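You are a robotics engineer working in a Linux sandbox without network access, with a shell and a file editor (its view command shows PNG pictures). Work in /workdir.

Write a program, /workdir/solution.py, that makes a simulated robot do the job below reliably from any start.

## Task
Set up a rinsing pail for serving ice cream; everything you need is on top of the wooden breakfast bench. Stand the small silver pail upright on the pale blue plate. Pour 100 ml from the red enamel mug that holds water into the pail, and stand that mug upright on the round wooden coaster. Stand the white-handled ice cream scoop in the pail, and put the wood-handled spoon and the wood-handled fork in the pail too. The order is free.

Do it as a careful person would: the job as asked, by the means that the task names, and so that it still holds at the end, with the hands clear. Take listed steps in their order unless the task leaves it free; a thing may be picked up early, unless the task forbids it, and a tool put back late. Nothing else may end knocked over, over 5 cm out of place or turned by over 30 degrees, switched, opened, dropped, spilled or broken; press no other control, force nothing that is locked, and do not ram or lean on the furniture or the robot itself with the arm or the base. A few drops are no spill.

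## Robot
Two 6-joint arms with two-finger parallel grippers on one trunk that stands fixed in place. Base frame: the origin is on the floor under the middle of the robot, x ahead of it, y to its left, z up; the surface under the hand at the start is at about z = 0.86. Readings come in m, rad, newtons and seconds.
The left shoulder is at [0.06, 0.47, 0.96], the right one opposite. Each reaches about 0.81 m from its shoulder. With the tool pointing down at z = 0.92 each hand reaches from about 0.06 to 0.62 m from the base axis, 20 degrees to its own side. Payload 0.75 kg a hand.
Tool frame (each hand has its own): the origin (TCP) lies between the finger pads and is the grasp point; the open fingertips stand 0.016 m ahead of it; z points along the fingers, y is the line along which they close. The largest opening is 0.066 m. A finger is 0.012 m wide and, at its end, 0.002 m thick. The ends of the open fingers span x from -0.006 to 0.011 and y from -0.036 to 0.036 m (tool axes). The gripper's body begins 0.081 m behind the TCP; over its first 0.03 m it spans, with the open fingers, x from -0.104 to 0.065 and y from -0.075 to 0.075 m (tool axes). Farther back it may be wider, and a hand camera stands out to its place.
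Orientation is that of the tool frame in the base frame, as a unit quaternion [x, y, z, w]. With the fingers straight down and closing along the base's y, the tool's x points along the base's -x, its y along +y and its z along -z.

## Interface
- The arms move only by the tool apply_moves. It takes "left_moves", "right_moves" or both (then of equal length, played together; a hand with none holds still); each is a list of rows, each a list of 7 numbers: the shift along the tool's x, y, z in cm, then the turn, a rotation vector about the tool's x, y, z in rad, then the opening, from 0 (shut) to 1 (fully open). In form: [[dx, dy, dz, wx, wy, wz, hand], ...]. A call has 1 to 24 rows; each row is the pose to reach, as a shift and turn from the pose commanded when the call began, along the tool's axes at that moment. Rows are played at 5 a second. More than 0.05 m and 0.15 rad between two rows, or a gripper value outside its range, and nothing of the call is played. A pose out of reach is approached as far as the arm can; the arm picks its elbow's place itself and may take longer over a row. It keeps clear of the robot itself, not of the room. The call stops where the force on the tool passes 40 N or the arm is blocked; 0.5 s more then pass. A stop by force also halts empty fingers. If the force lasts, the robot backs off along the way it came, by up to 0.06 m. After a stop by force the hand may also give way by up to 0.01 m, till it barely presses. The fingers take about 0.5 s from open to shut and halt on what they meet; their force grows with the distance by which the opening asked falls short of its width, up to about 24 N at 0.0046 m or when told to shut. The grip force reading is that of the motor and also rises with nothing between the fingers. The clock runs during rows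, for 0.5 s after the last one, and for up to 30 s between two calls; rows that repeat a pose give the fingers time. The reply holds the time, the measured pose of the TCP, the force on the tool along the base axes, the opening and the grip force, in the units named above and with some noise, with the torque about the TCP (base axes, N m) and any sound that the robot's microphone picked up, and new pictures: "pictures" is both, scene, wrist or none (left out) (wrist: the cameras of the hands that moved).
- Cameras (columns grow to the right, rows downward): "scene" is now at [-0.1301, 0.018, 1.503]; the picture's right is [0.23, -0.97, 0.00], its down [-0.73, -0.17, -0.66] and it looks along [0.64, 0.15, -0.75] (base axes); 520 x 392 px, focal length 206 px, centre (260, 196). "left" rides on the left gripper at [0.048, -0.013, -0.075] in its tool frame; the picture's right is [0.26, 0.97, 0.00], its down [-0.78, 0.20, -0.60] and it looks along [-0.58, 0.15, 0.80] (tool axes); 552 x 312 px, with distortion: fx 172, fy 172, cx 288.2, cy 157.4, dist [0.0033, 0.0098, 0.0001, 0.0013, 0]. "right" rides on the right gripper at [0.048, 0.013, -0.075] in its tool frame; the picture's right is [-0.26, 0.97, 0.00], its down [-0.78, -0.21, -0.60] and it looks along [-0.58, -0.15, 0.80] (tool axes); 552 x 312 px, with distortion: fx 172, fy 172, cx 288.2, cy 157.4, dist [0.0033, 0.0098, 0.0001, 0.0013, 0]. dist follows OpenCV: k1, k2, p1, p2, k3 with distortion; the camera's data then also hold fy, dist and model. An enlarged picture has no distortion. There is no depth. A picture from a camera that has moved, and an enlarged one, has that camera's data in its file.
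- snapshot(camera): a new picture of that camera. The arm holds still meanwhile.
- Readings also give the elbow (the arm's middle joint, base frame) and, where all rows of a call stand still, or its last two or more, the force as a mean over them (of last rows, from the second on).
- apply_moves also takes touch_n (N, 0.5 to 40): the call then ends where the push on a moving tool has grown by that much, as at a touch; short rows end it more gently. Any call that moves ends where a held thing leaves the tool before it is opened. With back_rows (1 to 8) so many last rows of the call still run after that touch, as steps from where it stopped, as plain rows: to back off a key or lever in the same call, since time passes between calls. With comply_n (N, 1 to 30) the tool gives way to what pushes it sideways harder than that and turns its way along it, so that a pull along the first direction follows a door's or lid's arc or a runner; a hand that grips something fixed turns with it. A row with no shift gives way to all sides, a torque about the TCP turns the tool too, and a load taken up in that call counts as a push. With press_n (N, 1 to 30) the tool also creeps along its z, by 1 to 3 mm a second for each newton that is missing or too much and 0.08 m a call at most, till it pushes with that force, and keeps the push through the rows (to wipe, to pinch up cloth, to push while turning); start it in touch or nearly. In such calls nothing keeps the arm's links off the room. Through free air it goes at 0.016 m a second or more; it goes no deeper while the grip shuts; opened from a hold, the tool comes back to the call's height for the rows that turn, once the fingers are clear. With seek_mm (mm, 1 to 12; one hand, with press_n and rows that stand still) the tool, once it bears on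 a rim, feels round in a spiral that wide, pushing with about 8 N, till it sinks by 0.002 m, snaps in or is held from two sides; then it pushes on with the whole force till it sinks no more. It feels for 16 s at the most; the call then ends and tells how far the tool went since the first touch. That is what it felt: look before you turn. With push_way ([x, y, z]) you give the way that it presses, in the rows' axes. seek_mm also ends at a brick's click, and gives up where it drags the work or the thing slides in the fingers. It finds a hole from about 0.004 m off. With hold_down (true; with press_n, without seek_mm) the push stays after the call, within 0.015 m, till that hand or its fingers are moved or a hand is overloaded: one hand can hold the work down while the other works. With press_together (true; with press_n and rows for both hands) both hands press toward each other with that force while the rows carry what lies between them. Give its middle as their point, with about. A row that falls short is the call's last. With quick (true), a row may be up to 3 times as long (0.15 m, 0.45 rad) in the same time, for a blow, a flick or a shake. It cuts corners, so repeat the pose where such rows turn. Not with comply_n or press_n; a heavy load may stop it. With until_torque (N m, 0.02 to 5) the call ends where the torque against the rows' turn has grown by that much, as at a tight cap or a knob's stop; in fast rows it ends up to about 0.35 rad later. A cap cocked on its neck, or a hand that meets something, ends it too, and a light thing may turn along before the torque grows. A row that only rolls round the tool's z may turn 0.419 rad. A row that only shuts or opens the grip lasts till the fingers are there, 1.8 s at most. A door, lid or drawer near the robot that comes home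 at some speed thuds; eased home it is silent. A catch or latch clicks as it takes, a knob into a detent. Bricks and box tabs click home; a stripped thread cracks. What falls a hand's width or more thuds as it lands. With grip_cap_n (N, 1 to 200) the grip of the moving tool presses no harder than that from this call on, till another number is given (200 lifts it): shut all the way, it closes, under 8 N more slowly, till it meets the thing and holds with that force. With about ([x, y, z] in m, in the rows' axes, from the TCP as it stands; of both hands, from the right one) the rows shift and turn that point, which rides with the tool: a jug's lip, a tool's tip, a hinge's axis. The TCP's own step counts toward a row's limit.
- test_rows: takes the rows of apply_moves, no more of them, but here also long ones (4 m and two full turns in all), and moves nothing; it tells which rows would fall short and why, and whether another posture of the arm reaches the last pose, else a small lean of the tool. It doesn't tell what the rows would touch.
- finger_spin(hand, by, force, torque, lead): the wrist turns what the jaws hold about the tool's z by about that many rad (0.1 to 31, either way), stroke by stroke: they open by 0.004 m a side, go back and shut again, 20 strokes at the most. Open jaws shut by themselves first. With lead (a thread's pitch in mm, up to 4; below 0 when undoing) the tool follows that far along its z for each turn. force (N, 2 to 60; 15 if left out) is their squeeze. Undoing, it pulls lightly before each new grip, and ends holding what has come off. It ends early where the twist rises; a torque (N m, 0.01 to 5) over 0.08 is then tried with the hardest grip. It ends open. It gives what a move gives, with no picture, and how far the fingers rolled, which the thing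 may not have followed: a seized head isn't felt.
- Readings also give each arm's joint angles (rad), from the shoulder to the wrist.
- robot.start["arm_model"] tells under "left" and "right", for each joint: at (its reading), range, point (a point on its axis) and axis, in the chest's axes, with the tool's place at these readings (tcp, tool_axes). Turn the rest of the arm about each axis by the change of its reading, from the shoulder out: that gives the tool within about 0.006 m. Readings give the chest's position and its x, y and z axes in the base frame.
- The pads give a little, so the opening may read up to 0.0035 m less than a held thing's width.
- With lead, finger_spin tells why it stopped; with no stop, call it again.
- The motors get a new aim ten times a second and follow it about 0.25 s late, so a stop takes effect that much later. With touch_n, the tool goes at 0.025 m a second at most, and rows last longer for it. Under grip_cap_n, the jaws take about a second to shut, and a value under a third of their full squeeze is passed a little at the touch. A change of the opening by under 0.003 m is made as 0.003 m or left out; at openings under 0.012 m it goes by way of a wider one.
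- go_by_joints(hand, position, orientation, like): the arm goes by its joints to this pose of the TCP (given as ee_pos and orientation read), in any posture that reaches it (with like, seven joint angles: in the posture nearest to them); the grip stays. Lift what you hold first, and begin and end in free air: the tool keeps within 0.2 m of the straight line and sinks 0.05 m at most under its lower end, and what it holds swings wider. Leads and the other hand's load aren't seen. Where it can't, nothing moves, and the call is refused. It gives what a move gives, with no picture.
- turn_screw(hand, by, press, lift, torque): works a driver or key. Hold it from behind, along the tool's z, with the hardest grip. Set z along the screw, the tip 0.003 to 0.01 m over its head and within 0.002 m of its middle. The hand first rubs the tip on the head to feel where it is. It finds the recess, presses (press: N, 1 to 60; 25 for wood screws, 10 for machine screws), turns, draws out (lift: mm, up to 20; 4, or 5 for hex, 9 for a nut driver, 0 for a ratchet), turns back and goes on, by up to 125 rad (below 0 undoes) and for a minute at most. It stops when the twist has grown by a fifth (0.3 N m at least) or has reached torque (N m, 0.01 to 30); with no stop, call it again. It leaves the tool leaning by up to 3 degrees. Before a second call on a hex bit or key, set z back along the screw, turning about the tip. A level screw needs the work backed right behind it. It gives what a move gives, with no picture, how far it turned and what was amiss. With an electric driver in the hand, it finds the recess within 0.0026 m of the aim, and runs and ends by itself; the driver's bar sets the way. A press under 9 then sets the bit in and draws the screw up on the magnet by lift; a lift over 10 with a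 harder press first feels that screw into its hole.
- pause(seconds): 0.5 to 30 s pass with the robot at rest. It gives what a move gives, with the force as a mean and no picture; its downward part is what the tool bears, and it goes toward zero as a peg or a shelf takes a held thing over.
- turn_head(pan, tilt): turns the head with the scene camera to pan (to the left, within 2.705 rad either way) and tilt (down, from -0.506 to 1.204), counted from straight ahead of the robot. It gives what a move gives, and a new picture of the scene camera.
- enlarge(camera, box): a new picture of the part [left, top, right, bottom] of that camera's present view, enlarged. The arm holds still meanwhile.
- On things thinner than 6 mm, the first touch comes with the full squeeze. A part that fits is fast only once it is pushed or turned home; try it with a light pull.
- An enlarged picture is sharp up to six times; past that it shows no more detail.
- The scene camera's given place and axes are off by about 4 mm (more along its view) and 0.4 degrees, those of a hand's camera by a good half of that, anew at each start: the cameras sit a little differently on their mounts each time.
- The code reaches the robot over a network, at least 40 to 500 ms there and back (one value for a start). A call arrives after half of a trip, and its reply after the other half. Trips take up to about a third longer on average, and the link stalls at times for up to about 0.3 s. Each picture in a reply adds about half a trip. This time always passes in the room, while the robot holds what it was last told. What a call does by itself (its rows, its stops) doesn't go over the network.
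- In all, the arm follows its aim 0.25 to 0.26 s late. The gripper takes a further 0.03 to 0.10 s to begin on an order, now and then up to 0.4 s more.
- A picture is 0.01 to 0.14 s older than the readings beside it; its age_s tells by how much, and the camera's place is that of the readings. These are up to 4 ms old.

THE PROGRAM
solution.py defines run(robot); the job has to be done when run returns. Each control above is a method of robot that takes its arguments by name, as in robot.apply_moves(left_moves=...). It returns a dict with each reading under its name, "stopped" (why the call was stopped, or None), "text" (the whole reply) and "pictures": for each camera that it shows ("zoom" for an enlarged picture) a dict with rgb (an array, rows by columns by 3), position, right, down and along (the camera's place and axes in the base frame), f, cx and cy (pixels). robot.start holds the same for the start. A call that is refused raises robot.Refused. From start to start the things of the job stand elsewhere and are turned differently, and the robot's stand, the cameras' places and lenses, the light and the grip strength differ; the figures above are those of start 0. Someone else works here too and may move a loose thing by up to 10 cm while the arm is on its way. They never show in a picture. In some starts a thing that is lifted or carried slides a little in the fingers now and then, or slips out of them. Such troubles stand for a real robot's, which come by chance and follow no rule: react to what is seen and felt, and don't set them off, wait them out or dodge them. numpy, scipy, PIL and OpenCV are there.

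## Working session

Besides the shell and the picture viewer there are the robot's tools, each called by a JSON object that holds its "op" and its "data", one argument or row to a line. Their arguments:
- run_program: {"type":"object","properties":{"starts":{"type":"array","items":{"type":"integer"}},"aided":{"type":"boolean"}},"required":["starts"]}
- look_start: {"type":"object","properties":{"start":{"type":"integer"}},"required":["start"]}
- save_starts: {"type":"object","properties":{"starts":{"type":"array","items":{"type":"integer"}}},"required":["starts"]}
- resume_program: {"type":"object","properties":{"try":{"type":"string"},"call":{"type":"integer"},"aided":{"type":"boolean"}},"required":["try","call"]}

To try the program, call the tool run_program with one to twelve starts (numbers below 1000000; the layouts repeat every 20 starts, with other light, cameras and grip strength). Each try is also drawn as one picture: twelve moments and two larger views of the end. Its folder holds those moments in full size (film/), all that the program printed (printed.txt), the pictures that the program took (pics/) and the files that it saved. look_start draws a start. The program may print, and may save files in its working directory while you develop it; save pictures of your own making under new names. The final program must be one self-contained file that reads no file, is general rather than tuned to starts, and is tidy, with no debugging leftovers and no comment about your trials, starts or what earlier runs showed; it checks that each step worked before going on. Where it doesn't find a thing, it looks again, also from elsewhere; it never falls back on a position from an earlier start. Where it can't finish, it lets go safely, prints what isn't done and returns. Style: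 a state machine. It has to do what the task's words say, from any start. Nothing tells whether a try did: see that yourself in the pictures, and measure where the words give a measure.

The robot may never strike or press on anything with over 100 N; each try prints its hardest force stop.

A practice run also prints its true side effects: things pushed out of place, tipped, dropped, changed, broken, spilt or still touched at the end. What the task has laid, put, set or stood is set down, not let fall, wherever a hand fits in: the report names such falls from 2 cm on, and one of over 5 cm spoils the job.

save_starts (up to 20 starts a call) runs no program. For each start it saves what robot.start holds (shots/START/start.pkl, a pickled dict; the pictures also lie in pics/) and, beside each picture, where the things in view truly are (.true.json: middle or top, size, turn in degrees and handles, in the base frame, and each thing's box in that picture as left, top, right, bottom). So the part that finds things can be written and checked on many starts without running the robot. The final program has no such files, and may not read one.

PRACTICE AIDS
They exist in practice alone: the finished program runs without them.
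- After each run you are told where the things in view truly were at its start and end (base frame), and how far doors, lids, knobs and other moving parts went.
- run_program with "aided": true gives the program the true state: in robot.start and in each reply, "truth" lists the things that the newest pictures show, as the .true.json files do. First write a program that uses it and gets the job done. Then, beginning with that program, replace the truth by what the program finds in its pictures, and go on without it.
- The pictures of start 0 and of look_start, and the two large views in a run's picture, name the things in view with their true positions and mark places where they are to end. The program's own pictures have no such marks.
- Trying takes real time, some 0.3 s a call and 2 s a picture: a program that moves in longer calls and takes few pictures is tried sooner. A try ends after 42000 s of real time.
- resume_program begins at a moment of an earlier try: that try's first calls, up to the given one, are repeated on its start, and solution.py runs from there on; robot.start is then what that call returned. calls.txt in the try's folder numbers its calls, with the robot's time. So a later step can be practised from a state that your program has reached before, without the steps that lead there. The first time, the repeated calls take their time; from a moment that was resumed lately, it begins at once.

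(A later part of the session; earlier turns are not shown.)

```bash
cd /workdir && cat src/h_job.py
```

```text
# ---------------------------------------------------------------- the job

class World:
    """Where the things were last seen."""

    AREA = (0.12, 0.64, -0.6, 0.8)

    def __init__(self):
        self.mats = self.plate, self.coaster = [Plate(), Coaster()]
        self.vessels = self.pail, self.mug = [Pail(), Mug()]
        self.utensils = make_utensils()
        self.things = self.mats + self.vessels + self.utensils
        self.front, self.back, self.eye = np.inf, 0.0, None

    def ground(self, point):
        return max([BENCH_Z] + [mat.top[2] for mat in self.mats if mat.pose and apart(point, mat.top) < mat.radius])

    def space(self, *left_out):
        return Space([thing for thing in self.things if thing.pose and thing not in left_out], self.back)

    def hidden_by(self, things, view):
        clouds = [thing.points for thing in things if thing.pose]
        return view.behind(np.concatenate(clouds), 0.004) if clouds else view

    def locate(self, thing, view, area=AREA):
        """Looks for a thing in a picture and notes where it is. False if it is not there."""
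        rivals = self.vessels + (self.utensils if thing in self.utensils else [])
        view = self.hidden_by([other for other in rivals if other is not thing], view)
        found = False
        if thing.inside:
            score, pose = thing.match_inside(view, self.pail)
            found = score > 0.3
            thing.pose = pose if found else thing.pose
            view = self.hidden_by([thing] * bool(found), view)
        elif thing in self.mats and thing.pose:
            found = any(vessel.pose and apart(vessel.top, thing.top) < thing.radius for vessel in self.vessels)
        score, pose = thing.match(view, area, self.ground if thing.hollow else lambda point: BENCH_Z)
        if score >= thing.enough and not (found and apart(pose.p, thing.pose.p) < 0.009):
            thing.pose, found = pose, True
        return found

    def note_extent(self):
        """The job's things show how far the bench comes forward, and the other things stand behind them."""
        known = [thing for thing in self.things if thing.pose and not thing.inside]
        self.front = min([self.front] + [thing.middle[0] for thing in known])
        self.back = max([self.back] + [thing.points[:, 0].max() + 0.015 for thing in known])

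    def done(self, thing, goal):
        if thing.hollow and thing.pose and goal.pose:
            return apart(thing.top, goal.top) < 0.3 * goal.radius
        return thing.inside


class Job:
    """The state machine: each state is a method that returns the next one."""

    MOST_ATTEMPTS, MOST_SETBACKS = 7, 30

    def __init__(self, robot):
        self.robot = robot
        self.arms = Arm(robot, "left"), Arm(robot, "right")
        self.eyes, self.world = Eyes(robot, self.arms), World()
        world = self.world
        self.steps = [(world.pail, world.plate), (world.mug, world.coaster)] + [(u, world.pail) for u in world.utensils]
        self.errand, self.missing = None, list(world.things)
        self.attempts, self.setbacks = collections.Counter(), 0
        self.filling, self.surplus, self.poured = None, None, False

    def run(self):
        state = self.prepare
        while state:
            try:
                state = state()
            except (Setback, self.robot.Refused) as trouble:
                print("Setback in %s: %s" % (state.__name__, trouble))
                state = self.recover

    # States

    def prepare(self):
        """Calibrates cameras and arms."""
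        for arm in self.arms:
            arm.jump(arm.PARK)
        self.eyes.turn_head(*self.eyes.HEAD)
        self.eyes.bench = self.eyes.survey()
        self.world.eye = self.eyes.bench.pose.p
        for arm in self.arms:
            usable = 0
            for posture in self.eyes.POSTURES:
                arm.swing(posture)
                usable += self.eyes.calibrate(arm)
            arm.jump(arm.PARK)
            if not usable:
                raise Setback("the %s camera could not be calibrated" % arm.side)
        return self.inspect

    def inspect(self):
        """Finds all things anew, which also shows whether the last step has worked."""
        self.errand, self.missing = None, self.world.things
        for _ in range(2):
            if self.missing:
                self.eyes.bench = view = self.eyes.survey()
                self.missing = [thing for thing in self.missing if not self.world.locate(thing, view)]
        self.world.note_extent()
        return self.search if self.missing else self.choose

    def search(self):
        """Looks for missing things through the hands' cameras."""
        world = self.world
        spots = [thing.middle for thing in self.missing if thing.pose]
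        for spot in spots + [np.array([0.36, y, BENCH_Z]) for y in (0.5, 0.2, -0.05, -0.3)]:
            if any(self.attempts[thing] < self.MOST_ATTEMPTS for thing in self.missing):
                arm = min(self.arms, key=lambda each: apart(each.chain.shoulder, spot))
                tools = self.eyes.lookouts(arm, spot)
                self.travel(arm, tools[np.argmin(strain(arm, tools) + world.space().cost(tools.map(hand_cloud(arm.gap))))])
                view = self.eyes.unblocked(self.eyes.hand_view(arm))
                self.missing = [thing for thing in self.missing if not world.locate(thing, view, around(spot, 0.2))]
                self.park(arm)
        self.attempts.update(3 * self.missing)
        return self.choose

    def choose(self):
        """Plans the first open step that can be done."""
        world = self.world
        for thing, goal in self.open_steps():
            if thing in self.missing or goal in self.missing or self.attempts[thing] >= self.MOST_ATTEMPTS:
                continue
            whim = 0.25 * self.attempts[thing]
            errand = (Errand if thing.hollow else Insertion)(thing, goal, world).plan(self.arms, whim)
            if errand.cost > (4.6 + whim if thing.middle[1] * goal.top[1] < 0 else 99):
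                errand = Relay(thing, goal, world).plan(self.arms, whim)
            if np.isfinite(errand.cost):
                self.errand = errand
                self.attempts[thing] += 1
                return self.measure if thing is world.mug and self.surplus is None else self.approach
        return self.finish

    def measure(self):
        """Reads the water level in the standing mug."""
        mug = self.world.mug
        view = self.eyes.close_up(mug.top, 2400)
        self.filling = mug.water(view, mug.refine(view, mug.pose)[1])
        return self.approach

    def approach(self):
        """Brings the open hand over the thing and then round it, looking each time whether it is still there."""
        errand = self.errand
        arm, thing = errand.arm, errand.thing
        arm.opening = thing.opening / arm.MAX_GAP
        self.travel(arm, errand.hover(errand.grasp))
        self.eyes.calibrate(arm)
        self.confirm(arm, thing)
        near = errand.hover(errand.grasp).toward(errand.grasp, 0.4 if thing.height > 0.015 else 0.65)
        arm.line(near, speed=0.06)
        arm.settle(near)
        self.confirm(arm, thing)
        if thing.height > 0.015:
            arm.line(errand.grasp, speed=0.04)
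        else:
            arm.line(errand.grasp.shifted(0.006 * UP), speed=0.04)
            arm.land(errand.grasp, 0.013)
        if not thing.hollow:
            self.confirm(arm, thing)
        return self.take

    def take(self):
        """Shuts the fingers and lifts the thing."""
        errand = self.errand
        arm, thing, grasp = errand.arm, errand.thing, errand.grasp
        arm.grip(thing.wall + 0.009)
        arm.grip(0, 3)
        if not 0.7 * thing.wall < arm.gap < thing.wall + 0.007:
            raise Setback("the fingers have missed the %s" % thing.name)
        squeeze = grasp.R[:, 1] * (grasp.R[:, 1] @ (arm.pose.p - grasp.p))
        errand.hold = arm.pose.inverse() @ thing.pose.shifted(squeeze)
        errand.held, arm.loaded, arm.least_gap = True, thing.hollow, 0.7 * thing.wall
        arm.line(arm.pose.shifted(0.025 * UP), speed=0.05)
        if not thing.hollow:
            arm.line(arm.pose.shifted(0.03 * UP), speed=0.07)
        return self.pour if self.pour_is_due() else self.carry

    def pour(self):
        """Tilts the mug until only the surplus stays in it, and checks what is left."""
        arm, mug = self.errand.arm, self.world.mug
        pour = Pour(self.errand, self.world.pail)
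        self.bear(pour.tool(0.0, pour.side))
        if self.has_moved(self.world.pail):
            return self.pour
        content = self.filling or self.gauge()
        if content is None:
            raise Setback("the water level cannot be seen")
        if self.surplus is None:
            self.surplus = content - WANTED_ML
        aim = self.surplus
        for _ in range(2):
            pour.run(mug.tilt_keeping(content) - 0.1, mug.tilt_keeping(aim))
            content = self.gauge() or 0.0
            self.poured = content < self.surplus + 30
            if self.poured:
                break
            aim -= 0.6 * (content - self.surplus)
        return self.carry

    def carry(self):
        """Takes the thing to its goal and lowers it there."""
        errand = self.errand
        release = errand.release()
        self.bear(release.shifted(errand.entry(release @ errand.hold)))
        if self.has_moved(errand.goal):
            return self.carry
        if isinstance(errand, Insertion):
            self.insert(release)
        else:
            self.set_down(release)
        return self.let_go

    def put_back(self):
        """Returns the thing to where it was taken from."""
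        self.bear(self.errand.grasp.shifted(0.03 * UP))
        self.set_down(self.errand.grasp)
        return self.let_go

    def let_go(self):
        """Opens the hand and takes the arm out of the way."""
        errand = self.errand
        arm, thing = errand.arm, errand.thing
        errand.held, arm.loaded, arm.least_gap = False, False, -1.0
        if not arm.opening:
            arm.grip(thing.wall + 0.009)
        arm.grip(thing.opening)
        ways_out = [arm.pose.backed(0.05), arm.pose.shifted(0.04 * UP), arm.pose]
        arm.line(max(ways_out, key=lambda pose: min(0, arm.chain.room(arm.chain.inverse(pose)))), speed=0.06)
        self.park(arm)
        return self.inspect

    def recover(self):
        """Decides how to go on after a setback."""
        errand = self.errand
        self.setbacks += 1 if errand else 5
        if errand is None:
            return self.finish if self.setbacks > self.MOST_SETBACKS else self.choose if self.world.back else self.prepare
        errand.setbacks += 1
        arm = errand.arm
        if not errand.held or arm.gap < 0.0012 or errand.setbacks > 6:
            return self.let_go if self.setbacks <= self.MOST_SETBACKS or errand.held else self.finish
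        if arm.gap < arm.least_gap:
            arm.least_gap = 0.0012
            if not errand.thing.hollow:
                return self.put_back
            errand.hold = errand.hold.shifted(0.022 * UP)
        elif errand.setbacks < 2 and self.pour_is_due():
            return self.pour
        return self.carry if errand.setbacks < 4 else self.put_back

    def finish(self):
        """Tells what is not done."""
        undone = ["the %s is not %s the %s" % (thing.name, "on" if thing.hollow else "in", goal.name)
                  for thing, goal in self.steps if not self.world.done(thing, goal)]
        undone += ["the %s cannot be seen" % thing.name for thing in self.missing]
        undone += [] if self.poured else ["the water is not poured"]
        print("Not done: %s." % "; ".join(undone) if undone else "The rinsing pail is set up.")

    # Checks and motions that the states share

    def open_steps(self):
        return [(thing, goal) for thing, goal in self.steps
                if not self.world.done(thing, goal) or thing is self.world.mug and not self.poured]

    def pour_is_due(self):
        return self.errand.thing is self.world.mug and not self.poured and self.world.pail not in self.missing

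    def confirm(self, arm, thing):
        """Makes sure through the hand's camera that a thing is where it was."""
        score, pose = thing.refine(arm.blocking(self.eyes.hand_view(arm)), thing.pose)
        grasp = self.errand.grasp.p
        if score < 0.42 * thing.enough or apart(pose.map(thing.pose.inverse().map(grasp)), grasp) > 0.012:
            raise Setback("the %s has been moved" % thing.name)

    def has_moved(self, goal):
        before = goal.top
        self.world.locate(goal, self.eyes.unblocked(self.eyes.close_up(goal.middle, 800)), around(before, 0.12))
        return apart(goal.top, before) > 0.009

    def gauge(self):
        """The millilitres in the held mug, roughly, or None."""
        arm, mug = self.errand.arm, self.world.mug
        arm.wait(1.0)
        view = arm.blocking(self.eyes.hand_view(arm))
        return mug.water(view, mug.refine(view, arm.pose @ self.errand.hold, mug.IN_HAND)[1])

    def travel(self, arm, target, load=np.zeros((0, 3)), left_out=None):
        """Swings an arm to a pose, in an arch high enough to clear what stands on the bench."""
        space, start, end = self.world.space(left_out), arm.joints, arm.solve(target)
        cloud, times = np.r_[hand_cloud(arm.gap), load], np.linspace(0, 1, 40)

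        def shortfall(arch):
            points = arm.chain.forward(arched(start, end, arch, times)).map(cloud)
            free = np.minimum(space.clearance(points), points[..., 2].min(1) - BENCH_Z)
            free -= space.intrusion(points + (0.03, 0, -0.06))
            wanted = np.minimum(0.03, np.minimum(free[0] + 0.2 * times, free[-1] + 0.2 * (1 - times)) - 0.004)
            return max(0, (wanted - free).max()) + 0.002 * arch

        arm.swing(end, min(np.arange(0, 0.8, 0.1), key=shortfall))

    def park(self, arm):
        self.travel(arm, arm.chain.forward(arm.PARK + (0.1, 0, 0, 0, 0, 0)))
        arm.jump(arm.PARK)

    def bear(self, target):
        """Brings the loaded tool to a pose; a vessel stays upright and goes just over what is in its way."""
        arm, thing, hold = self.errand.arm, self.errand.thing, self.errand.hold
        if thing.hollow:
            space, start, end = self.world.space(thing), arm.pose @ hold, target @ hold
            for z in max(start.p[2], end.p[2]) + np.arange(0, 0.16, 0.005):
                lifted, arrived = (pose.shifted((z - pose.p[2]) * UP) for pose in (start, end))
                if space.clearance(lifted.toward(arrived, np.linspace(0, 1, 20)).map(thing.cloud)).min() > 0.018:
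                    break
            arm.line(lifted @ hold.inverse(), hold, speed=0.07)
            arm.line(arrived @ hold.inverse(), hold, speed=0.08, turn=0.4)
            arm.line(target, speed=0.06)
        else:
            self.travel(arm, target, hold.map(thing.cloud), thing)
        arm.settle(target)

    def set_down(self, release):
        arm, thing = self.errand.arm, self.errand.thing
        arm.line(release.shifted(0.012 * UP), speed=0.04)
        arm.land(release, 0.03)
        thing.pose = release @ self.errand.hold

    def insert(self, release):
        arm, thing = self.errand.arm, self.errand.thing
        above = arm.pose
        try:
            arm.line(release, speed=0.045)
            if arm.pose.p[2] > release.p[2] + 0.009:
                raise Setback("the %s has met something in the pail" % thing.name)
        except Setback:
            if arm.gap > arm.least_gap:
                arm.line(above, speed=0.06)
            else:
                thing.pose = release @ self.errand.hold
            raise
        thing.pose = release @ self.errand.hold
```

```bash
cd /workdir && cat src/a_head.py src/b_view.py src/c_arm.py
```

```text
"""Sets up a rinsing pail: pail on the plate, 100 ml into it, mug on the coaster, utensils into the pail."""

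import collections
import copy
import functools
import itertools
import math

import cv2
import numpy as np
from scipy.optimize import least_squares
from scipy.spatial import cKDTree
from scipy.spatial.transform import Rotation

BENCH_Z = 0.86
WANTED_ML = 100.0
FINGERTIP = 0.016
UP = np.array([0.0, 0.0, 1.0])
LEVEL = np.array([1.0, 1.0, 0.0])


# ---------------------------------------------------------------- geometry

def unit(v):
    return v / np.linalg.norm(v, axis=-1, keepdims=True)


def rot(vector):
    return Rotation.from_rotvec(vector).as_matrix()


def rotvec(matrix):
    return Rotation.from_matrix(matrix).as_rotvec()


def rot_x(angle):
    return rot(np.multiply.outer(angle, [1.0, 0.0, 0.0]))


def rot_y(angle):
    return rot(np.multiply.outer(angle, [0.0, 1.0, 0.0]))


def rot_z(angle):
    return rot(np.multiply.outer(angle, UP))


def heading(angle):
    return np.stack([np.cos(angle), np.sin(angle), np.zeros_like(angle)], -1)


def bearing(v):
    return np.arctan2(v[..., 1], v[..., 0])


def apart(a, b):
    """The level distance between two points."""
    return np.linalg.norm((a - b) * LEVEL, axis=-1)


def all_round(count):
    return np.linspace(0, 2 * math.pi, count, endpoint=False)


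def ring(radius, count=48, z=0.0):
    return radius * heading(all_round(count)) + z * UP


def combinations(*choices):
    return np.array(list(itertools.product(*choices)))


def first(pair):
    return pair[0]


class Pose:
    """A rigid transform, or a batch of them: position p and rotation matrix R."""

    def __init__(self, p=(0.0, 0.0, 0.0), R=np.eye(3)):
        p, R = np.asarray(p, float), np.asarray(R, float)
        self.p, self.R = p + 0 * R[..., 0], R + 0 * p[..., None]

    def __matmul__(self, other):
        return Pose(self.p + (self.R @ other.p[..., None])[..., 0], self.R @ other.R)

    def __getitem__(self, index):
        return Pose(self.p[index], self.R[index])

    def inverse(self):
        return Pose(R=self.R.swapaxes(-1, -2)) @ Pose(-self.p)

    def map(self, points):
        return np.asarray(points) @ self.R.swapaxes(-1, -2) + (self.p[:, None] if self.p.ndim > 1 else self.p)

    def shifted(self, by):
        return Pose(self.p + by, self.R)

    def backed(self, distance):
        return self @ Pose(-distance * UP)

    def turned(self, R, about):
        return Pose(about, R) @ self.shifted(-about)

    def toward(self, other, share):
        turn = rotvec(self.R.T @ other.R)
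        return Pose(self.p + np.multiply.outer(share, other.p - self.p), self.R @ rot(np.multiply.outer(share, turn)))

    def gap(self, other):
        """The distance and the angle to another pose."""
        turn = rotvec(self.R.swapaxes(-1, -2) @ other.R)
        return np.linalg.norm([other.p - self.p, turn], axis=-1).T


class Chain:
    """Closed-form kinematics of one six-joint arm, for one posture or a batch."""

    UPPER, FORE, HAND, CRANK = 0.3058, 0.300, 0.200, 0.196
    LOW = np.array([-3.054, -1.815, 0.035, -3.054, -1.833, -3.054])
    HIGH = np.array([3.054, 1.222, 3.107, 3.054, 2.199, 3.054])

    def __init__(self, side, mount_error=np.zeros(6)):
        s = -1.0 if side == "left" else 1.0
        self.shoulder = np.array([0.06, -0.47 * s, 0.96]) + mount_error[:3]
        self.mount = rot(mount_error[3:])
        self.mirror = np.array([s, 1, 1, s, 1, s])

    def forward(self, joints):
        q = (joints * self.mirror).T
        waist = self.mount @ rot_z(q[0])
        upper, fore = waist @ rot_y(q[1] + self.CRANK), waist @ rot_y(q[1] + q[2])
        R = fore @ rot_z(q[3]) @ rot_y(q[4]) @ rot_z(q[5])
        return Pose(self.shoulder + (self.UPPER * upper + self.FORE * fore + self.HAND * R)[..., 2], R)

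    def inverse(self, pose):
        """The joints for a pose; a pose that is too far gives the stretched arm."""
        w = (pose.backed(self.HAND).p - self.shoulder) @ self.mount
        cosine = ((w ** 2).sum(-1) - self.UPPER ** 2 - self.FORE ** 2) / (2 * self.UPPER * self.FORE)
        bend = np.arccos(np.clip(cosine, -1, 1))
        upper = np.arccos(unit(w)[..., 2]) - np.arctan2(self.FORE * np.sin(bend), self.UPPER + self.FORE * np.cos(bend))
        M = (self.mount @ rot_z(bearing(w)) @ rot_y(upper + bend)).swapaxes(-1, -2) @ pose.R
        q = [bearing(w), upper - self.CRANK, bend + self.CRANK, bearing(M[..., 2]),
             np.arccos(np.clip(M[..., 2, 2], -1, 1)), np.arctan2(M[..., 2, 1], -M[..., 2, 0])]
        return np.array(q).T * self.mirror

    def room(self, joints):
        """How far, in rad, a posture is from joint ends, stretched arm, straight wrist and hand on forearm."""
        q = joints.T
        return np.min([np.minimum(joints - self.LOW, self.HIGH - joints).min(-1) - 0.03, q[2] - self.CRANK - 0.15,
                       q[4] - 0.15, np.maximum(1.65 - q[4], 2.4 - np.abs(q[5]))], 0)


class Setback(Exception):
    """A step did not go as planned."""


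class View:
    """One picture with its camera model, and for each pixel how far nothing known blocks the sight."""

    FAR = 9.0

    def __init__(self, picture):
        self.rgb = np.ascontiguousarray(picture["rgb"], np.uint8)
        u, _, vt = np.linalg.svd(np.array([picture["right"], picture["down"], picture["along"]], float).T)
        self.pose = self.given = Pose(picture["position"], u @ vt)
        self.f = float(picture["f"])
        self.centre = np.array([picture["cx"], picture["cy"]], float) - 0.5
        self.size = np.array(self.rgb.shape[1::-1])
        self.sight = np.full(self.rgb.shape[:2], self.FAR, np.float32)
        if picture.get("dist") is not None:
            K = np.array([[self.f, 0, self.centre[0]], [0, self.f, self.centre[1]], [0, 0, 1]])
            self.rgb, sight = (cv2.undistort(image, K, np.array(picture["dist"])) for image in (self.rgb, self.sight))
            self.sight = cv2.erode(sight, disc(3))

    def colours(self):
        return Colours(self.rgb)

    def project(self, points):
        c = (np.asarray(points) - self.pose.p) @ self.pose.R
        return self.centre + self.f * c[..., :2] / np.maximum(c[..., 2:], 1e-4)

    def rays(self, pixels):
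        xy = (np.asarray(pixels, float) - self.centre) / self.f
        return np.concatenate([xy, np.ones(xy.shape[:-1] + (1,))], -1) @ self.pose.R.T

    def at_height(self, pixels, z):
        d = self.rays(pixels)
        return self.pose.p + d * (z - self.pose.p[2]) / d[..., 2:]

    def sample(self, image, pixels, mode=cv2.INTER_LINEAR):
        uv = np.clip(pixels, -1e4, 1e4).astype(np.float32).reshape(len(pixels), -1, 2)
        values = cv2.remap(image, uv, None, mode, borderMode=cv2.BORDER_REPLICATE)
        return values.reshape(pixels.shape[:-1] + image.shape[2:])

    def at(self, image, points):
        """The values of an image of this view at points in space."""
        return self.sample(image, self.project(points))

    def sees(self, points):
        pixels = self.project(points)
        free = self.sample(self.sight, pixels, cv2.INTER_NEAREST) > (points - self.pose.p) @ self.pose.R[:, 2]
        return free & np.all((pixels >= 1) & (pixels <= self.size - 2), -1)

    def behind(self, cloud, radius):
        """The same view, with the sight blocked by balls of that radius."""
        view = copy.copy(self)
        view.colours, blocked = self.colours, np.full_like(self.sight, self.FAR)
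        depths, pixels = (cloud - self.pose.p) @ self.pose.R[:, 2], np.rint(self.project(cloud)).astype(int)
        for i in np.argsort(-depths)[:np.sum(depths > 0.015)]:
            cv2.circle(blocked, pixels[i].tolist(), round(self.f * radius / depths[i]), depths[i], -1)
        view.sight = np.minimum(self.sight, blocked)
        return view


def stitch(views):
    """Joins enlarged pictures taken from one camera pose; the middle of each counts most."""
    whole = copy.copy(views[0])
    corners = np.concatenate([whole.f / view.f * ([(0, 0), view.size] - view.centre) for view in views])
    whole.centre, whole.size = -corners.min(0), np.ptp(corners, axis=0).astype(int)
    offsets = np.stack(np.meshgrid(*map(np.arange, whole.size)), -1) - whole.centre
    total, weights = 0.0, 1e-6
    for view in views:
        pixels = view.centre + offsets * view.f / whole.f
        weight = np.maximum(np.minimum(pixels, view.size - 1 - pixels).min(-1, keepdims=True), 0)
        total, weights = total + weight * view.sample(view.rgb, pixels), weights + weight
    whole.rgb = np.rint(total / weights).astype(np.uint8)
    whole.sight = np.float32(whole.FAR) * (weights[..., 0] > 2)
    return whole


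class Grid:
    """A level raster over the bench; rows run along x and columns along y."""

    def __init__(self, x0, x1, y0, y1, step):
        self.origin, self.step = np.array([x0, y0]), step
        self.shape = (int(round((x1 - x0) / step)), int(round((y1 - y0) / step)))

    def place(self, row, column, z):
        row, column = np.broadcast_arrays(row, column)
        return np.stack([self.origin[0] + row * self.step, self.origin[1] + column * self.step,
                         np.full(row.shape, z)], -1)

    def cell(self, point):
        return (np.asarray(point)[..., :2] - self.origin) / self.step

    def points(self, z):
        return self.place(np.arange(self.shape[0])[:, None], np.arange(self.shape[1])[None], z)

    def plan(self, view, z):
        """The picture as seen from straight above at height z, and where it is valid."""
        return view.at(view.rgb, self.points(z)), view.sees(self.points(z))


def blur(image, sigma):
    return cv2.GaussianBlur(image.astype(np.float32), (0, 0), sigma)


def disc(radius):
    return cv2.getStructuringElement(cv2.MORPH_ELLIPSE, (2 * radius + 1,) * 2)


# ---------------------------------------------------------------- moving

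def hand_cloud(gap, fineness=1):
    """Points on fingers, rail, body and camera mounts, in the tool's frame."""
    back, x, y, side = combinations(np.linspace(0, 0.096, 13 * fineness), np.linspace(-1, 1, 2 * fineness + 1),
                                    np.linspace(0, 1, fineness + 1), (-1, 1)).T
    parts = [np.c_[x * (0.006 + np.minimum(0.014, (0.2 + 0.1 * x) * back)),
                   side * (gap / 2 + y * np.minimum(0.032, 0.002 + 0.55 * back)), FINGERTIP - back]]
    for low, high in [((-0.035, -0.075, -0.11), (0.035, 0.075, -0.081)), ((-0.035, -0.04, -0.23), (0.035, 0.04, -0.12)),
                      ((-0.104, -0.025, -0.15), (-0.045, 0.025, -0.095)), ((0.04, -0.035, -0.13), (0.07, 0.035, -0.068))]:
        box = combinations(*(np.linspace(a, b, fineness * round((b - a) / 0.018) + 1) for a, b in zip(low, high)))
        parts.append(box[((box == low) | (box == high)).any(1)])
    return np.concatenate(parts)


class Arm:
    """Moves one arm in true coordinates, making up for its joints' offsets and friction."""

    PARK = np.array([-1.35, -0.17, 1.28, 0.0, 2.03, 0.0])
    MAX_GAP = 0.066

    def __init__(self, robot, side):
        self.robot, self.side = robot, side
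        self.chain = self.nominal = Chain(side)
        self.offsets, self.lead, self.trim = np.zeros((3, 6))
        self.loaded, self.least_gap = False, -1.0
        self.read(robot.start)
        self.command = self.nominal.forward(self.reading)
        self.opening = min(1.0, self.gap / self.MAX_GAP)

    @property
    def joints(self):
        return self.reading + self.offsets

    @property
    def pose(self):
        return self.chain.forward(self.joints)

    def read(self, reply):
        self.reading = np.delete(np.array(reply[self.side + "_joint angles"], float), 2)
        self.gap, self.elbow = reply[self.side + "_finger_gap"], reply[self.side + "_elbow"]

    def blocking(self, view):
        """The view with this arm blocking the sight."""
        links = np.linspace(self.elbow, [self.chain.shoulder, self.pose.backed(Chain.HAND).p], 12).reshape(-1, 3)
        return view.behind(self.pose.map(hand_cloud(self.gap, 3)), 0.0045).behind(links, 0.045)

    def wait(self, seconds):
        self.read(self.robot.pause(seconds=seconds))

    def solve(self, pose):
        joints = self.chain.inverse(pose)
        if self.chain.room(joints).min() < -0.02:
            raise Setback("a pose is out of the %s arm's reach" % self.side)
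        return joints

    def jump(self, joints):
        """Lets the robot go to a posture by itself, which also fixes the commanded pose anew."""
        target = self.nominal.forward(joints - self.offsets)
        reply = self.robot.go_by_joints(
            hand=self.side, position=target.p.tolist(), like=np.insert(joints, 2, 0.0).tolist(),
            orientation=Rotation.from_matrix(target.R).as_quat().tolist())
        self.read(reply)
        self.lead, self.trim = np.zeros((2, 6))
        self.command = self.nominal.forward(self.reading) if reply["stopped"] else target
        if reply["stopped"]:
            raise Setback(reply["stopped"])

    def play(self, poses):
        """Plays one call of commanded poses, and checks that it ran through and that the grip still holds."""
        steps = [self.command.inverse() @ pose for pose in poses]
        rows = [np.r_[100 * step.p, rotvec(step.R), self.opening].tolist() for step in steps]
        reply = self.robot.apply_moves(**{self.side + "_moves": rows})
        self.read(reply)
        if reply["stopped"] or "as far as the arm can" in reply["text"]:
            measured = self.nominal.forward(self.reading)
            way = [a.toward(b, t) for a, b in zip([self.command] + poses, poses) for t in np.linspace(0, 1, 9)]
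            on_way = min(way, key=lambda pose: pose.gap(measured) @ (1.0, 0.1))
            self.command = on_way if "on the row's line" in reply["text"] else measured
            raise Setback(reply["stopped"] or "the %s arm fell short" % self.side)
        self.command = poses[-1]
        if self.gap < self.least_gap:
            raise Setback("the %s hand is losing its hold" % self.side)

    def lead_limits(self, joints):
        """How far past its aim each joint has to be sent when it turns down, and when it turns up."""
        reach = Chain.UPPER * math.sin(joints[1] + Chain.CRANK) + Chain.FORE * math.sin(joints[1] + joints[2])
        sag = self.loaded * np.array([0, 0.01, 0.004, 0, 0, 0])
        return ([-0.004, -0.005 - 0.08 * reach, -0.017, -0.005, -0.004, -0.004] - sag,
                [0.003, -0.002, 0.0, 0.004, 0.007, 0.004] - sag / 2)

    def follow(self, curve, speed=0.15, turn=0.5):
        """Follows curve(t), true joints for t from 0 to 1, easing in and out."""
        times = np.linspace(0, 1, 61)
        poses = self.chain.forward(curve(times))
        rows = np.r_[0, np.cumsum(5 * (poses[:-1].gap(poses[1:]) / (speed, turn)).max(1) + 1e-6)]
        calls = math.ceil(rows[-1] / 21)
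        count = math.ceil(rows[-1] / calls) + 2
        pace = np.minimum(np.minimum(np.arange(1, count + 1), np.arange(count, 0, -1)), 3)
        for call in range(calls):
            path = curve(np.interp((call + np.r_[0, np.cumsum(pace)] / pace.sum()) / calls * rows[-1], rows, times))
            commands = []
            for joints, step in zip(path[1:], np.diff(path, axis=0)):
                self.lead = np.clip(self.lead + np.clip(12 * step, -0.02, 0.02), *self.lead_limits(joints))
                self.trim = self.trim * math.exp(-np.abs(step).max() / 0.2)
                commands.append(self.nominal.forward(joints - self.offsets + self.lead + self.trim))
            self.play(commands)

    def line(self, target, hold=Pose(), **options):
        """Goes to a pose so that the tool, or what it holds, moves straight."""
        start = self.pose @ hold
        self.follow(lambda t: self.solve(start.toward(target @ hold, t) @ hold.inverse()), **options)

    def swing(self, joints, arch=0.0, **options):
        self.follow(functools.partial(arched, self.joints, joints, arch), **options)

    def settle(self, target, within=0.003):
        """Works off what the soft joints have left of the way to a pose in free air."""
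        for attempt in range(3):
            if np.all(self.pose.gap(target) < (within, 8 * within)):
                return
            self.trim = np.clip(self.trim + 0.4 * attempt * (self.solve(target) - self.joints), -0.03, 0.03)
            self.line(target)

    def land(self, target, beyond):
        """Sinks in small steps to a pose and past it, till something bears the tool. True if so."""
        for height in np.arange(self.pose.p[2] - target.p[2] - 0.003, -beyond, -0.003):
            self.line(target.shifted(height * UP), speed=0.03)
            above = self.pose.p[2] - target.p[2]
            if above - height > 0.005:
                self.play([self.command.shifted((above - height - 0.002) * UP)])
                return True
        return False

    def grip(self, gap, rows=2):
        self.opening = min(1.0, gap / self.MAX_GAP)
        self.play([self.command] * rows)


def arched(start, end, arch, t):
    """Postures between two others, with the shoulder raised by up to arch rad on the way."""
    return start + np.outer(t, end - start) - np.outer(np.sin(math.pi * t), [0, arch, 0, 0, 0, 0])
```

```bash
cd /workdir && cat src/d_eyes.py src/e_find.py
```

```text
def wood_grain(rgb, valid):
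    """The bench's grain with even contrast, and where there is wood to show it."""
    red, green, blue = np.moveaxis(blur(rgb, 1.0), -1, 0)
    wood = valid & (red > 70) & (red > 1.15 * blue) & (green > blue) & (green > 0.5 * red)
    wood = cv2.erode(wood.astype(np.uint8), disc(3)).astype(np.float32)
    shade = np.log(rgb[..., 1:].mean(-1) + 10) * wood
    fine, coarse = (blur(shade, s) / (blur(wood, s) + 1e-4) for s in (1.0, 3.5))
    detail = (fine - coarse) * wood
    return (detail / np.sqrt(blur(detail ** 2, 6) + 0.004 ** 2)).astype(np.float32), wood


def match_patches(reference, grain, wood, reach, half=18):
    """Cells of one grain picture and the cells of the reference that look the same."""
    pairs, edge = [], half + reach
    for r in range(edge, grain.shape[0] - edge, 14):
        for c in range(edge, grain.shape[1] - edge, 14):
            patch = np.s_[r - half:r + half + 1, c - half:c + half + 1]
            if wood[patch].mean() < 0.75:
                continue
            s = cv2.matchTemplate(reference[r - edge:r + edge + 1, c - edge:c + edge + 1], grain[patch], cv2.TM_CCORR)
            i, j = np.unravel_index(s.argmax(), s.shape)
            if s[i, j] > 0.3 * grain[patch].size and 0 < i < 2 * reach and 0 < j < 2 * reach:
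                pairs.append((r, c, r + i - reach + vertex(*s[i - 1:i + 2, j]),
                              c + j - reach + vertex(*s[i, j - 1:j + 2])))
    return np.array(pairs).reshape(-1, 4).T


def vertex(before, peak, after):
    """Where the parabola through three evenly spaced values has its top."""
    return 0.5 * (after - before) / np.maximum(2 * peak - before - after, 1e-9)


def on_bench(camera, rays):
    d = rays @ camera.R.T
    return (camera.p + d * (BENCH_Z - camera.p[2]) / d[:, 2:])[:, :2]


def nudge(pose, error):
    return pose @ Pose(error[..., :3], rot(error[..., 3:]))


class Eyes:
    """Takes pictures, and calibrates cameras and joints by the wood grain that all cameras see."""

    HEAD = (0.2, 0.9)
    POSTURES = np.array([[-0.15, -0.05, 1.55, -0.45, 1.95, -1.25], [0.95, -0.8, 2.35, -0.9, 1.35, -1.0],
                         [1.0, 0.35, 1.15, -0.75, 1.95, -1.95], [0.7, 0.1, 1.6, 0.95, 0.9, 1.3],
                         [-0.15, -0.05, 1.5, 0.15, 2.0, 0.85]])
    SCENE_SPREAD = [0.004, 0.004, 0.01, 0.005, 0.005, 0.005]
    JOINT_SPREAD = [0.012, 0.005, 0.008, 0.035, 0.022, 0.045]
    HAND_SPREAD = [0.002, 0.002, 0.003, 0.003, 0.003, 0.003]
    MOUNT_SPREAD = [0.002, 0.002, 0.001, 0.005, 0.005, 0.001]
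    SPREAD = np.array(SCENE_SPREAD + 2 * (JOINT_SPREAD + HAND_SPREAD + MOUNT_SPREAD))
    PART = {"left": slice(6, 24), "right": slice(24, 42)}

    def __init__(self, robot, arms):
        self.robot, self.arms = robot, arms
        self.errors = np.zeros(len(self.SPREAD))
        self.ties, self.bench, self.frame = [], None, None
        self.random = np.random.default_rng(0)

    def scene_view(self, picture):
        view = View(picture)
        view.pose = nudge(view.given, self.errors[:6])
        return view

    def hand_camera(self, arm, reading, given, errors):
        offsets, camera, mount = errors[self.PART[arm.side]].reshape(3, 6)
        tool = Chain(arm.side, mount).forward(reading + offsets)
        return nudge(tool @ arm.nominal.forward(reading).inverse() @ given, camera)

    def enlarged(self, camera, frame, point, focal):
        half = frame.size / 2 * frame.f / focal
        middle = np.clip(frame.project(point), half, frame.size - half)
        return self.robot.enlarge(camera=camera, box=np.r_[middle - half, middle + half].tolist())["pictures"]["zoom"]

    def hand_view(self, arm, point=None, focal=None):
        """A picture of a hand's camera; enlarged to that focal length round a point if one is given."""
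        arm.wait(0.5)
        view = View(self.robot.snapshot(camera=arm.side)["pictures"][arm.side])
        view.pose = self.hand_camera(arm, arm.reading, view.given, self.errors)
        if focal:
            view = View(self.enlarged(arm.side, view, point, focal))
            view.pose = self.hand_camera(arm, arm.reading, view.given, self.errors)
        return view

    def turn_head(self, pan, tilt):
        self.frame = self.scene_view(self.robot.turn_head(pan=pan, tilt=tilt)["pictures"]["scene"])

    def close_up(self, point, focal):
        """A picture of the scene camera, enlarged to that focal length round a point."""
        return self.scene_view(self.enlarged("scene", self.frame, point, focal))

    def survey(self):
        """One wide, sharp picture of the bench as far as the arms reach."""
        return stitch([self.close_up([0.385, y, BENCH_Z], 760) for y in (0.6, 0.22, -0.1, -0.4)])

    def unblocked(self, view):
        """The view without what the arms hide."""
        return self.arms[0].blocking(self.arms[1].blocking(view))

    def lookouts(self, arm, point):
        """Tool poses from which the hand's camera looks steeply down on a point."""
        start = self.robot.start
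        tool = Pose(start[arm.side + "_ee_pos"], Rotation.from_quat(start[arm.side + "_orientation"]).as_matrix())
        side, tilt, roll = combinations(all_round(12), (0.2, 0.4, 0.6), all_round(12)).T
        camera = Pose(point, rot_z(side) @ rot_y(math.pi - tilt) @ rot_z(roll)) @ Pose(-0.32 * UP, rot_x(-0.45))
        return camera @ View(start["pictures"][arm.side]).pose.inverse() @ tool

    def tie_points(self, view, tcp):
        """Rays of a hand picture and the places on the surveyed bench that they show."""
        ahead = view.at_height(view.project(tcp), BENCH_Z) - tcp
        x, y = tcp[:2] + 0.7 * np.clip(ahead[:2], -0.1, 0.1)
        grid = Grid(x - 0.17, x + 0.17, y - 0.2, y + 0.2, 0.001)
        reference = wood_grain(*grid.plan(self.bench, BENCH_Z))[0]
        given, error, spread = view.pose, np.zeros(6), np.repeat([0.012, 0.06], 3)

        def moved(e):
            return given.turned(rot(e[3:]), tcp).shifted(e[:3])

        def miss(e):
            return (on_bench(moved(e), rays) - places[:, :2]) / (0.0006, 0.0012)

        for reach in (36, 8, 3):
            r, c, true_r, true_c = match_patches(reference, *wood_grain(*grid.plan(view, BENCH_Z)), reach)
            if len(r) < 25:
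                return None
            rays = (grid.place(r, c, BENCH_Z) - view.pose.p) @ view.pose.R
            places = grid.place(true_r, true_c, BENCH_Z)
            if not error.any():
                now = miss(error)
                slope = np.stack([(miss(1e-5 * e) - now) / 1e-5 for e in np.eye(6)], -1)
                guesses = []
                for trio in self.random.integers(len(r), size=(400, 3)):
                    J = slope[trio].reshape(-1, 6)
                    guesses.append(-np.linalg.solve(J.T @ J + np.diag(4 / spread ** 2), J.T @ now[trio].ravel()))
                error = max(guesses, key=lambda e: np.exp(-(miss(e) ** 2).sum(1) / 18).sum())
            error = least_squares(lambda e: np.r_[miss(e).ravel(), e / spread], error, loss="cauchy",
                                  f_scale=1.5, x_scale=spread).x
            view.pose = moved(error)
        good = np.flatnonzero(np.linalg.norm(miss(error), axis=1) < 2)
        if len(good) < max(35, 0.85 * len(rays)):
            return None
        good = self.random.permutation(good)[:40]
        return rays[good], places[good]

    def calibrate(self, arm):
        """Adds what a hand's camera sees now to the calibration. False if it saw too little wood."""
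        view = self.hand_view(arm)
        points = self.tie_points(view, arm.pose.p)
        if points is None:
            return False
        scene = self.bench
        self.ties.append((arm, arm.reading, view.given, points[0], scene.given, (points[1] - scene.pose.p) @ scene.pose.R))

        def misses(errors):
            parts = [on_bench(self.hand_camera(a, reading, hand, errors), hand_rays)
                     - on_bench(nudge(head, errors[:6]), head_rays)
                     for a, reading, hand, hand_rays, head, head_rays in self.ties]
            return np.r_[np.concatenate(parts).ravel() / 0.0012, errors / self.SPREAD]

        self.errors = least_squares(misses, self.errors, x_scale=self.SPREAD, loss="soft_l1", f_scale=3, max_nfev=12).x
        for each in self.arms:
            each.offsets, _, mount = self.errors[self.PART[each.side]].reshape(3, 6)
            each.chain = Chain(each.side, mount)
        scene.pose = nudge(scene.given, self.errors[:6])
        return True


def ramp(value, zero, one):
    return np.clip((value - zero) / (one - zero), 0, 1).astype(np.float32)


class Colours:
    """How much each pixel of a picture looks like each material, judged against the bench's wood."""

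    def __init__(self, rgb):
        red, green, blue = np.moveaxis(blur(rgb, 0.6) + 4, -1, 0)
        wood = (red > 70) & (red > 1.25 * blue) & (green > 1.1 * blue) & (green > 0.6 * red) & (red < 2.8 * blue)
        if wood.sum() < 200:
            wood = red > 0
        coolness = np.log(blue / red)
        coolness = 1 - coolness / min(-0.3, np.median(coolness[wood]))
        hue = np.log(green / blue) / np.maximum(np.log(red / blue), 0.1)
        tinge = hue - np.median(hue[wood])
        self.shade = np.log(blur(rgb, 0.6) + 15)
        self.light = light = green / np.median(green[wood])
        self.grey = ramp(coolness, 0.35, 0.7) * ramp(light, 0.06, 0.1)
        self.pale = self.grey * ramp(light, 0.35, 0.7)
        self.red = ramp(green / red, 0.58, 0.45) * ramp((green - blue) / red, 0.3, 0.2)
        self.brown = ramp(light, 1.2, 0.8) * ramp(coolness, 0.8, 0.5) * ramp(hue, 0.2, 0.3) * ramp(tinge, 0.0, -0.07)
        self.wood = ramp(np.abs(coolness + 0.2), 0.95, 0.8) * ramp(light, 0.15, 0.25) * ramp(np.abs(tinge), 0.25, 0.15)


def ring_candidates(view, z, radius, area, count=10, step=0.002):
    """Middles of the level circles at height z along which the picture's edges run best."""
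    grid = Grid(area[0] - radius, area[1] + radius, area[2] - radius, area[3] + radius, step)
    rgb, valid = grid.plan(view, z)
    shade = np.log(blur(rgb, 0.6) + 15)
    slope = cv2.Sobel(shade, -1, 0, 1) / 8 + 1j * cv2.Sobel(shade, -1, 1, 0) / 8
    edges = valid * (slope ** 2).sum(-1) / ((np.abs(slope) ** 2).sum(-1) + 0.1 ** 2)
    n = int(radius / step) + 4
    offset = np.arange(-n, n + 1)[:, None] + 1j * np.arange(-n, n + 1) + 1e-9
    band = np.exp(-0.5 * (np.abs(offset) - radius / step) ** 2)
    kernel = band / band.sum() * (offset / np.abs(offset)) ** 2
    score = sum(cv2.filter2D(part(edges).astype(np.float32), -1, part(kernel), borderType=cv2.BORDER_CONSTANT)
                for part in (np.real, np.imag))
    rows, columns = np.nonzero(score == cv2.dilate(score, disc(6)))
    best = np.argsort(-score[rows, columns])[:count]
    return grid.place(rows[best], columns[best], z)


def search(score, guesses, steps):
    """Narrows in on the parameters with the best score(parameters, slack). Gives that score and them."""
    random = np.random.default_rng(0)
    for width in (3, 2.5, 2, 1.5, 1, 0.7, 0.5, 0.3, 0.2, 0):
        scores = score(guesses, 0.0014 + 0.0005 * width)
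        order = np.argsort(-scores)[:12]
        best = guesses[order]
        guesses = np.r_[best, np.resize(best, (240, len(steps))) + width * random.normal(0, steps, (240, len(steps)))]
    return scores[order[0]], best[0]


def edge(view, points, across):
    """How clearly, from 0 to 1, the colour differs on the two sides of points."""
    step = view.at(view.colours.shade, points + across) - view.at(view.colours.shade, points - across)
    step = np.linalg.norm(step - 0.6 * step.mean(-1, keepdims=True), axis=-1)
    return step / np.hypot(step, 0.15)


def outward(view, curves):
    """The directions in which curves that run anticlockwise are crossed in the picture."""
    return unit(np.cross(curves - view.pose.p, np.gradient(curves, axis=1)))


def seen_mean(seen, values):
    """The mean of values over the points that are seen; it counts for less where these are few."""
    return (values * seen).sum(1) / np.maximum(seen.sum(1), 0.5 * seen.shape[1])


def around(point, reach):
    return point[0] - reach, point[0] + reach, point[1] - reach, point[1] + reach
```

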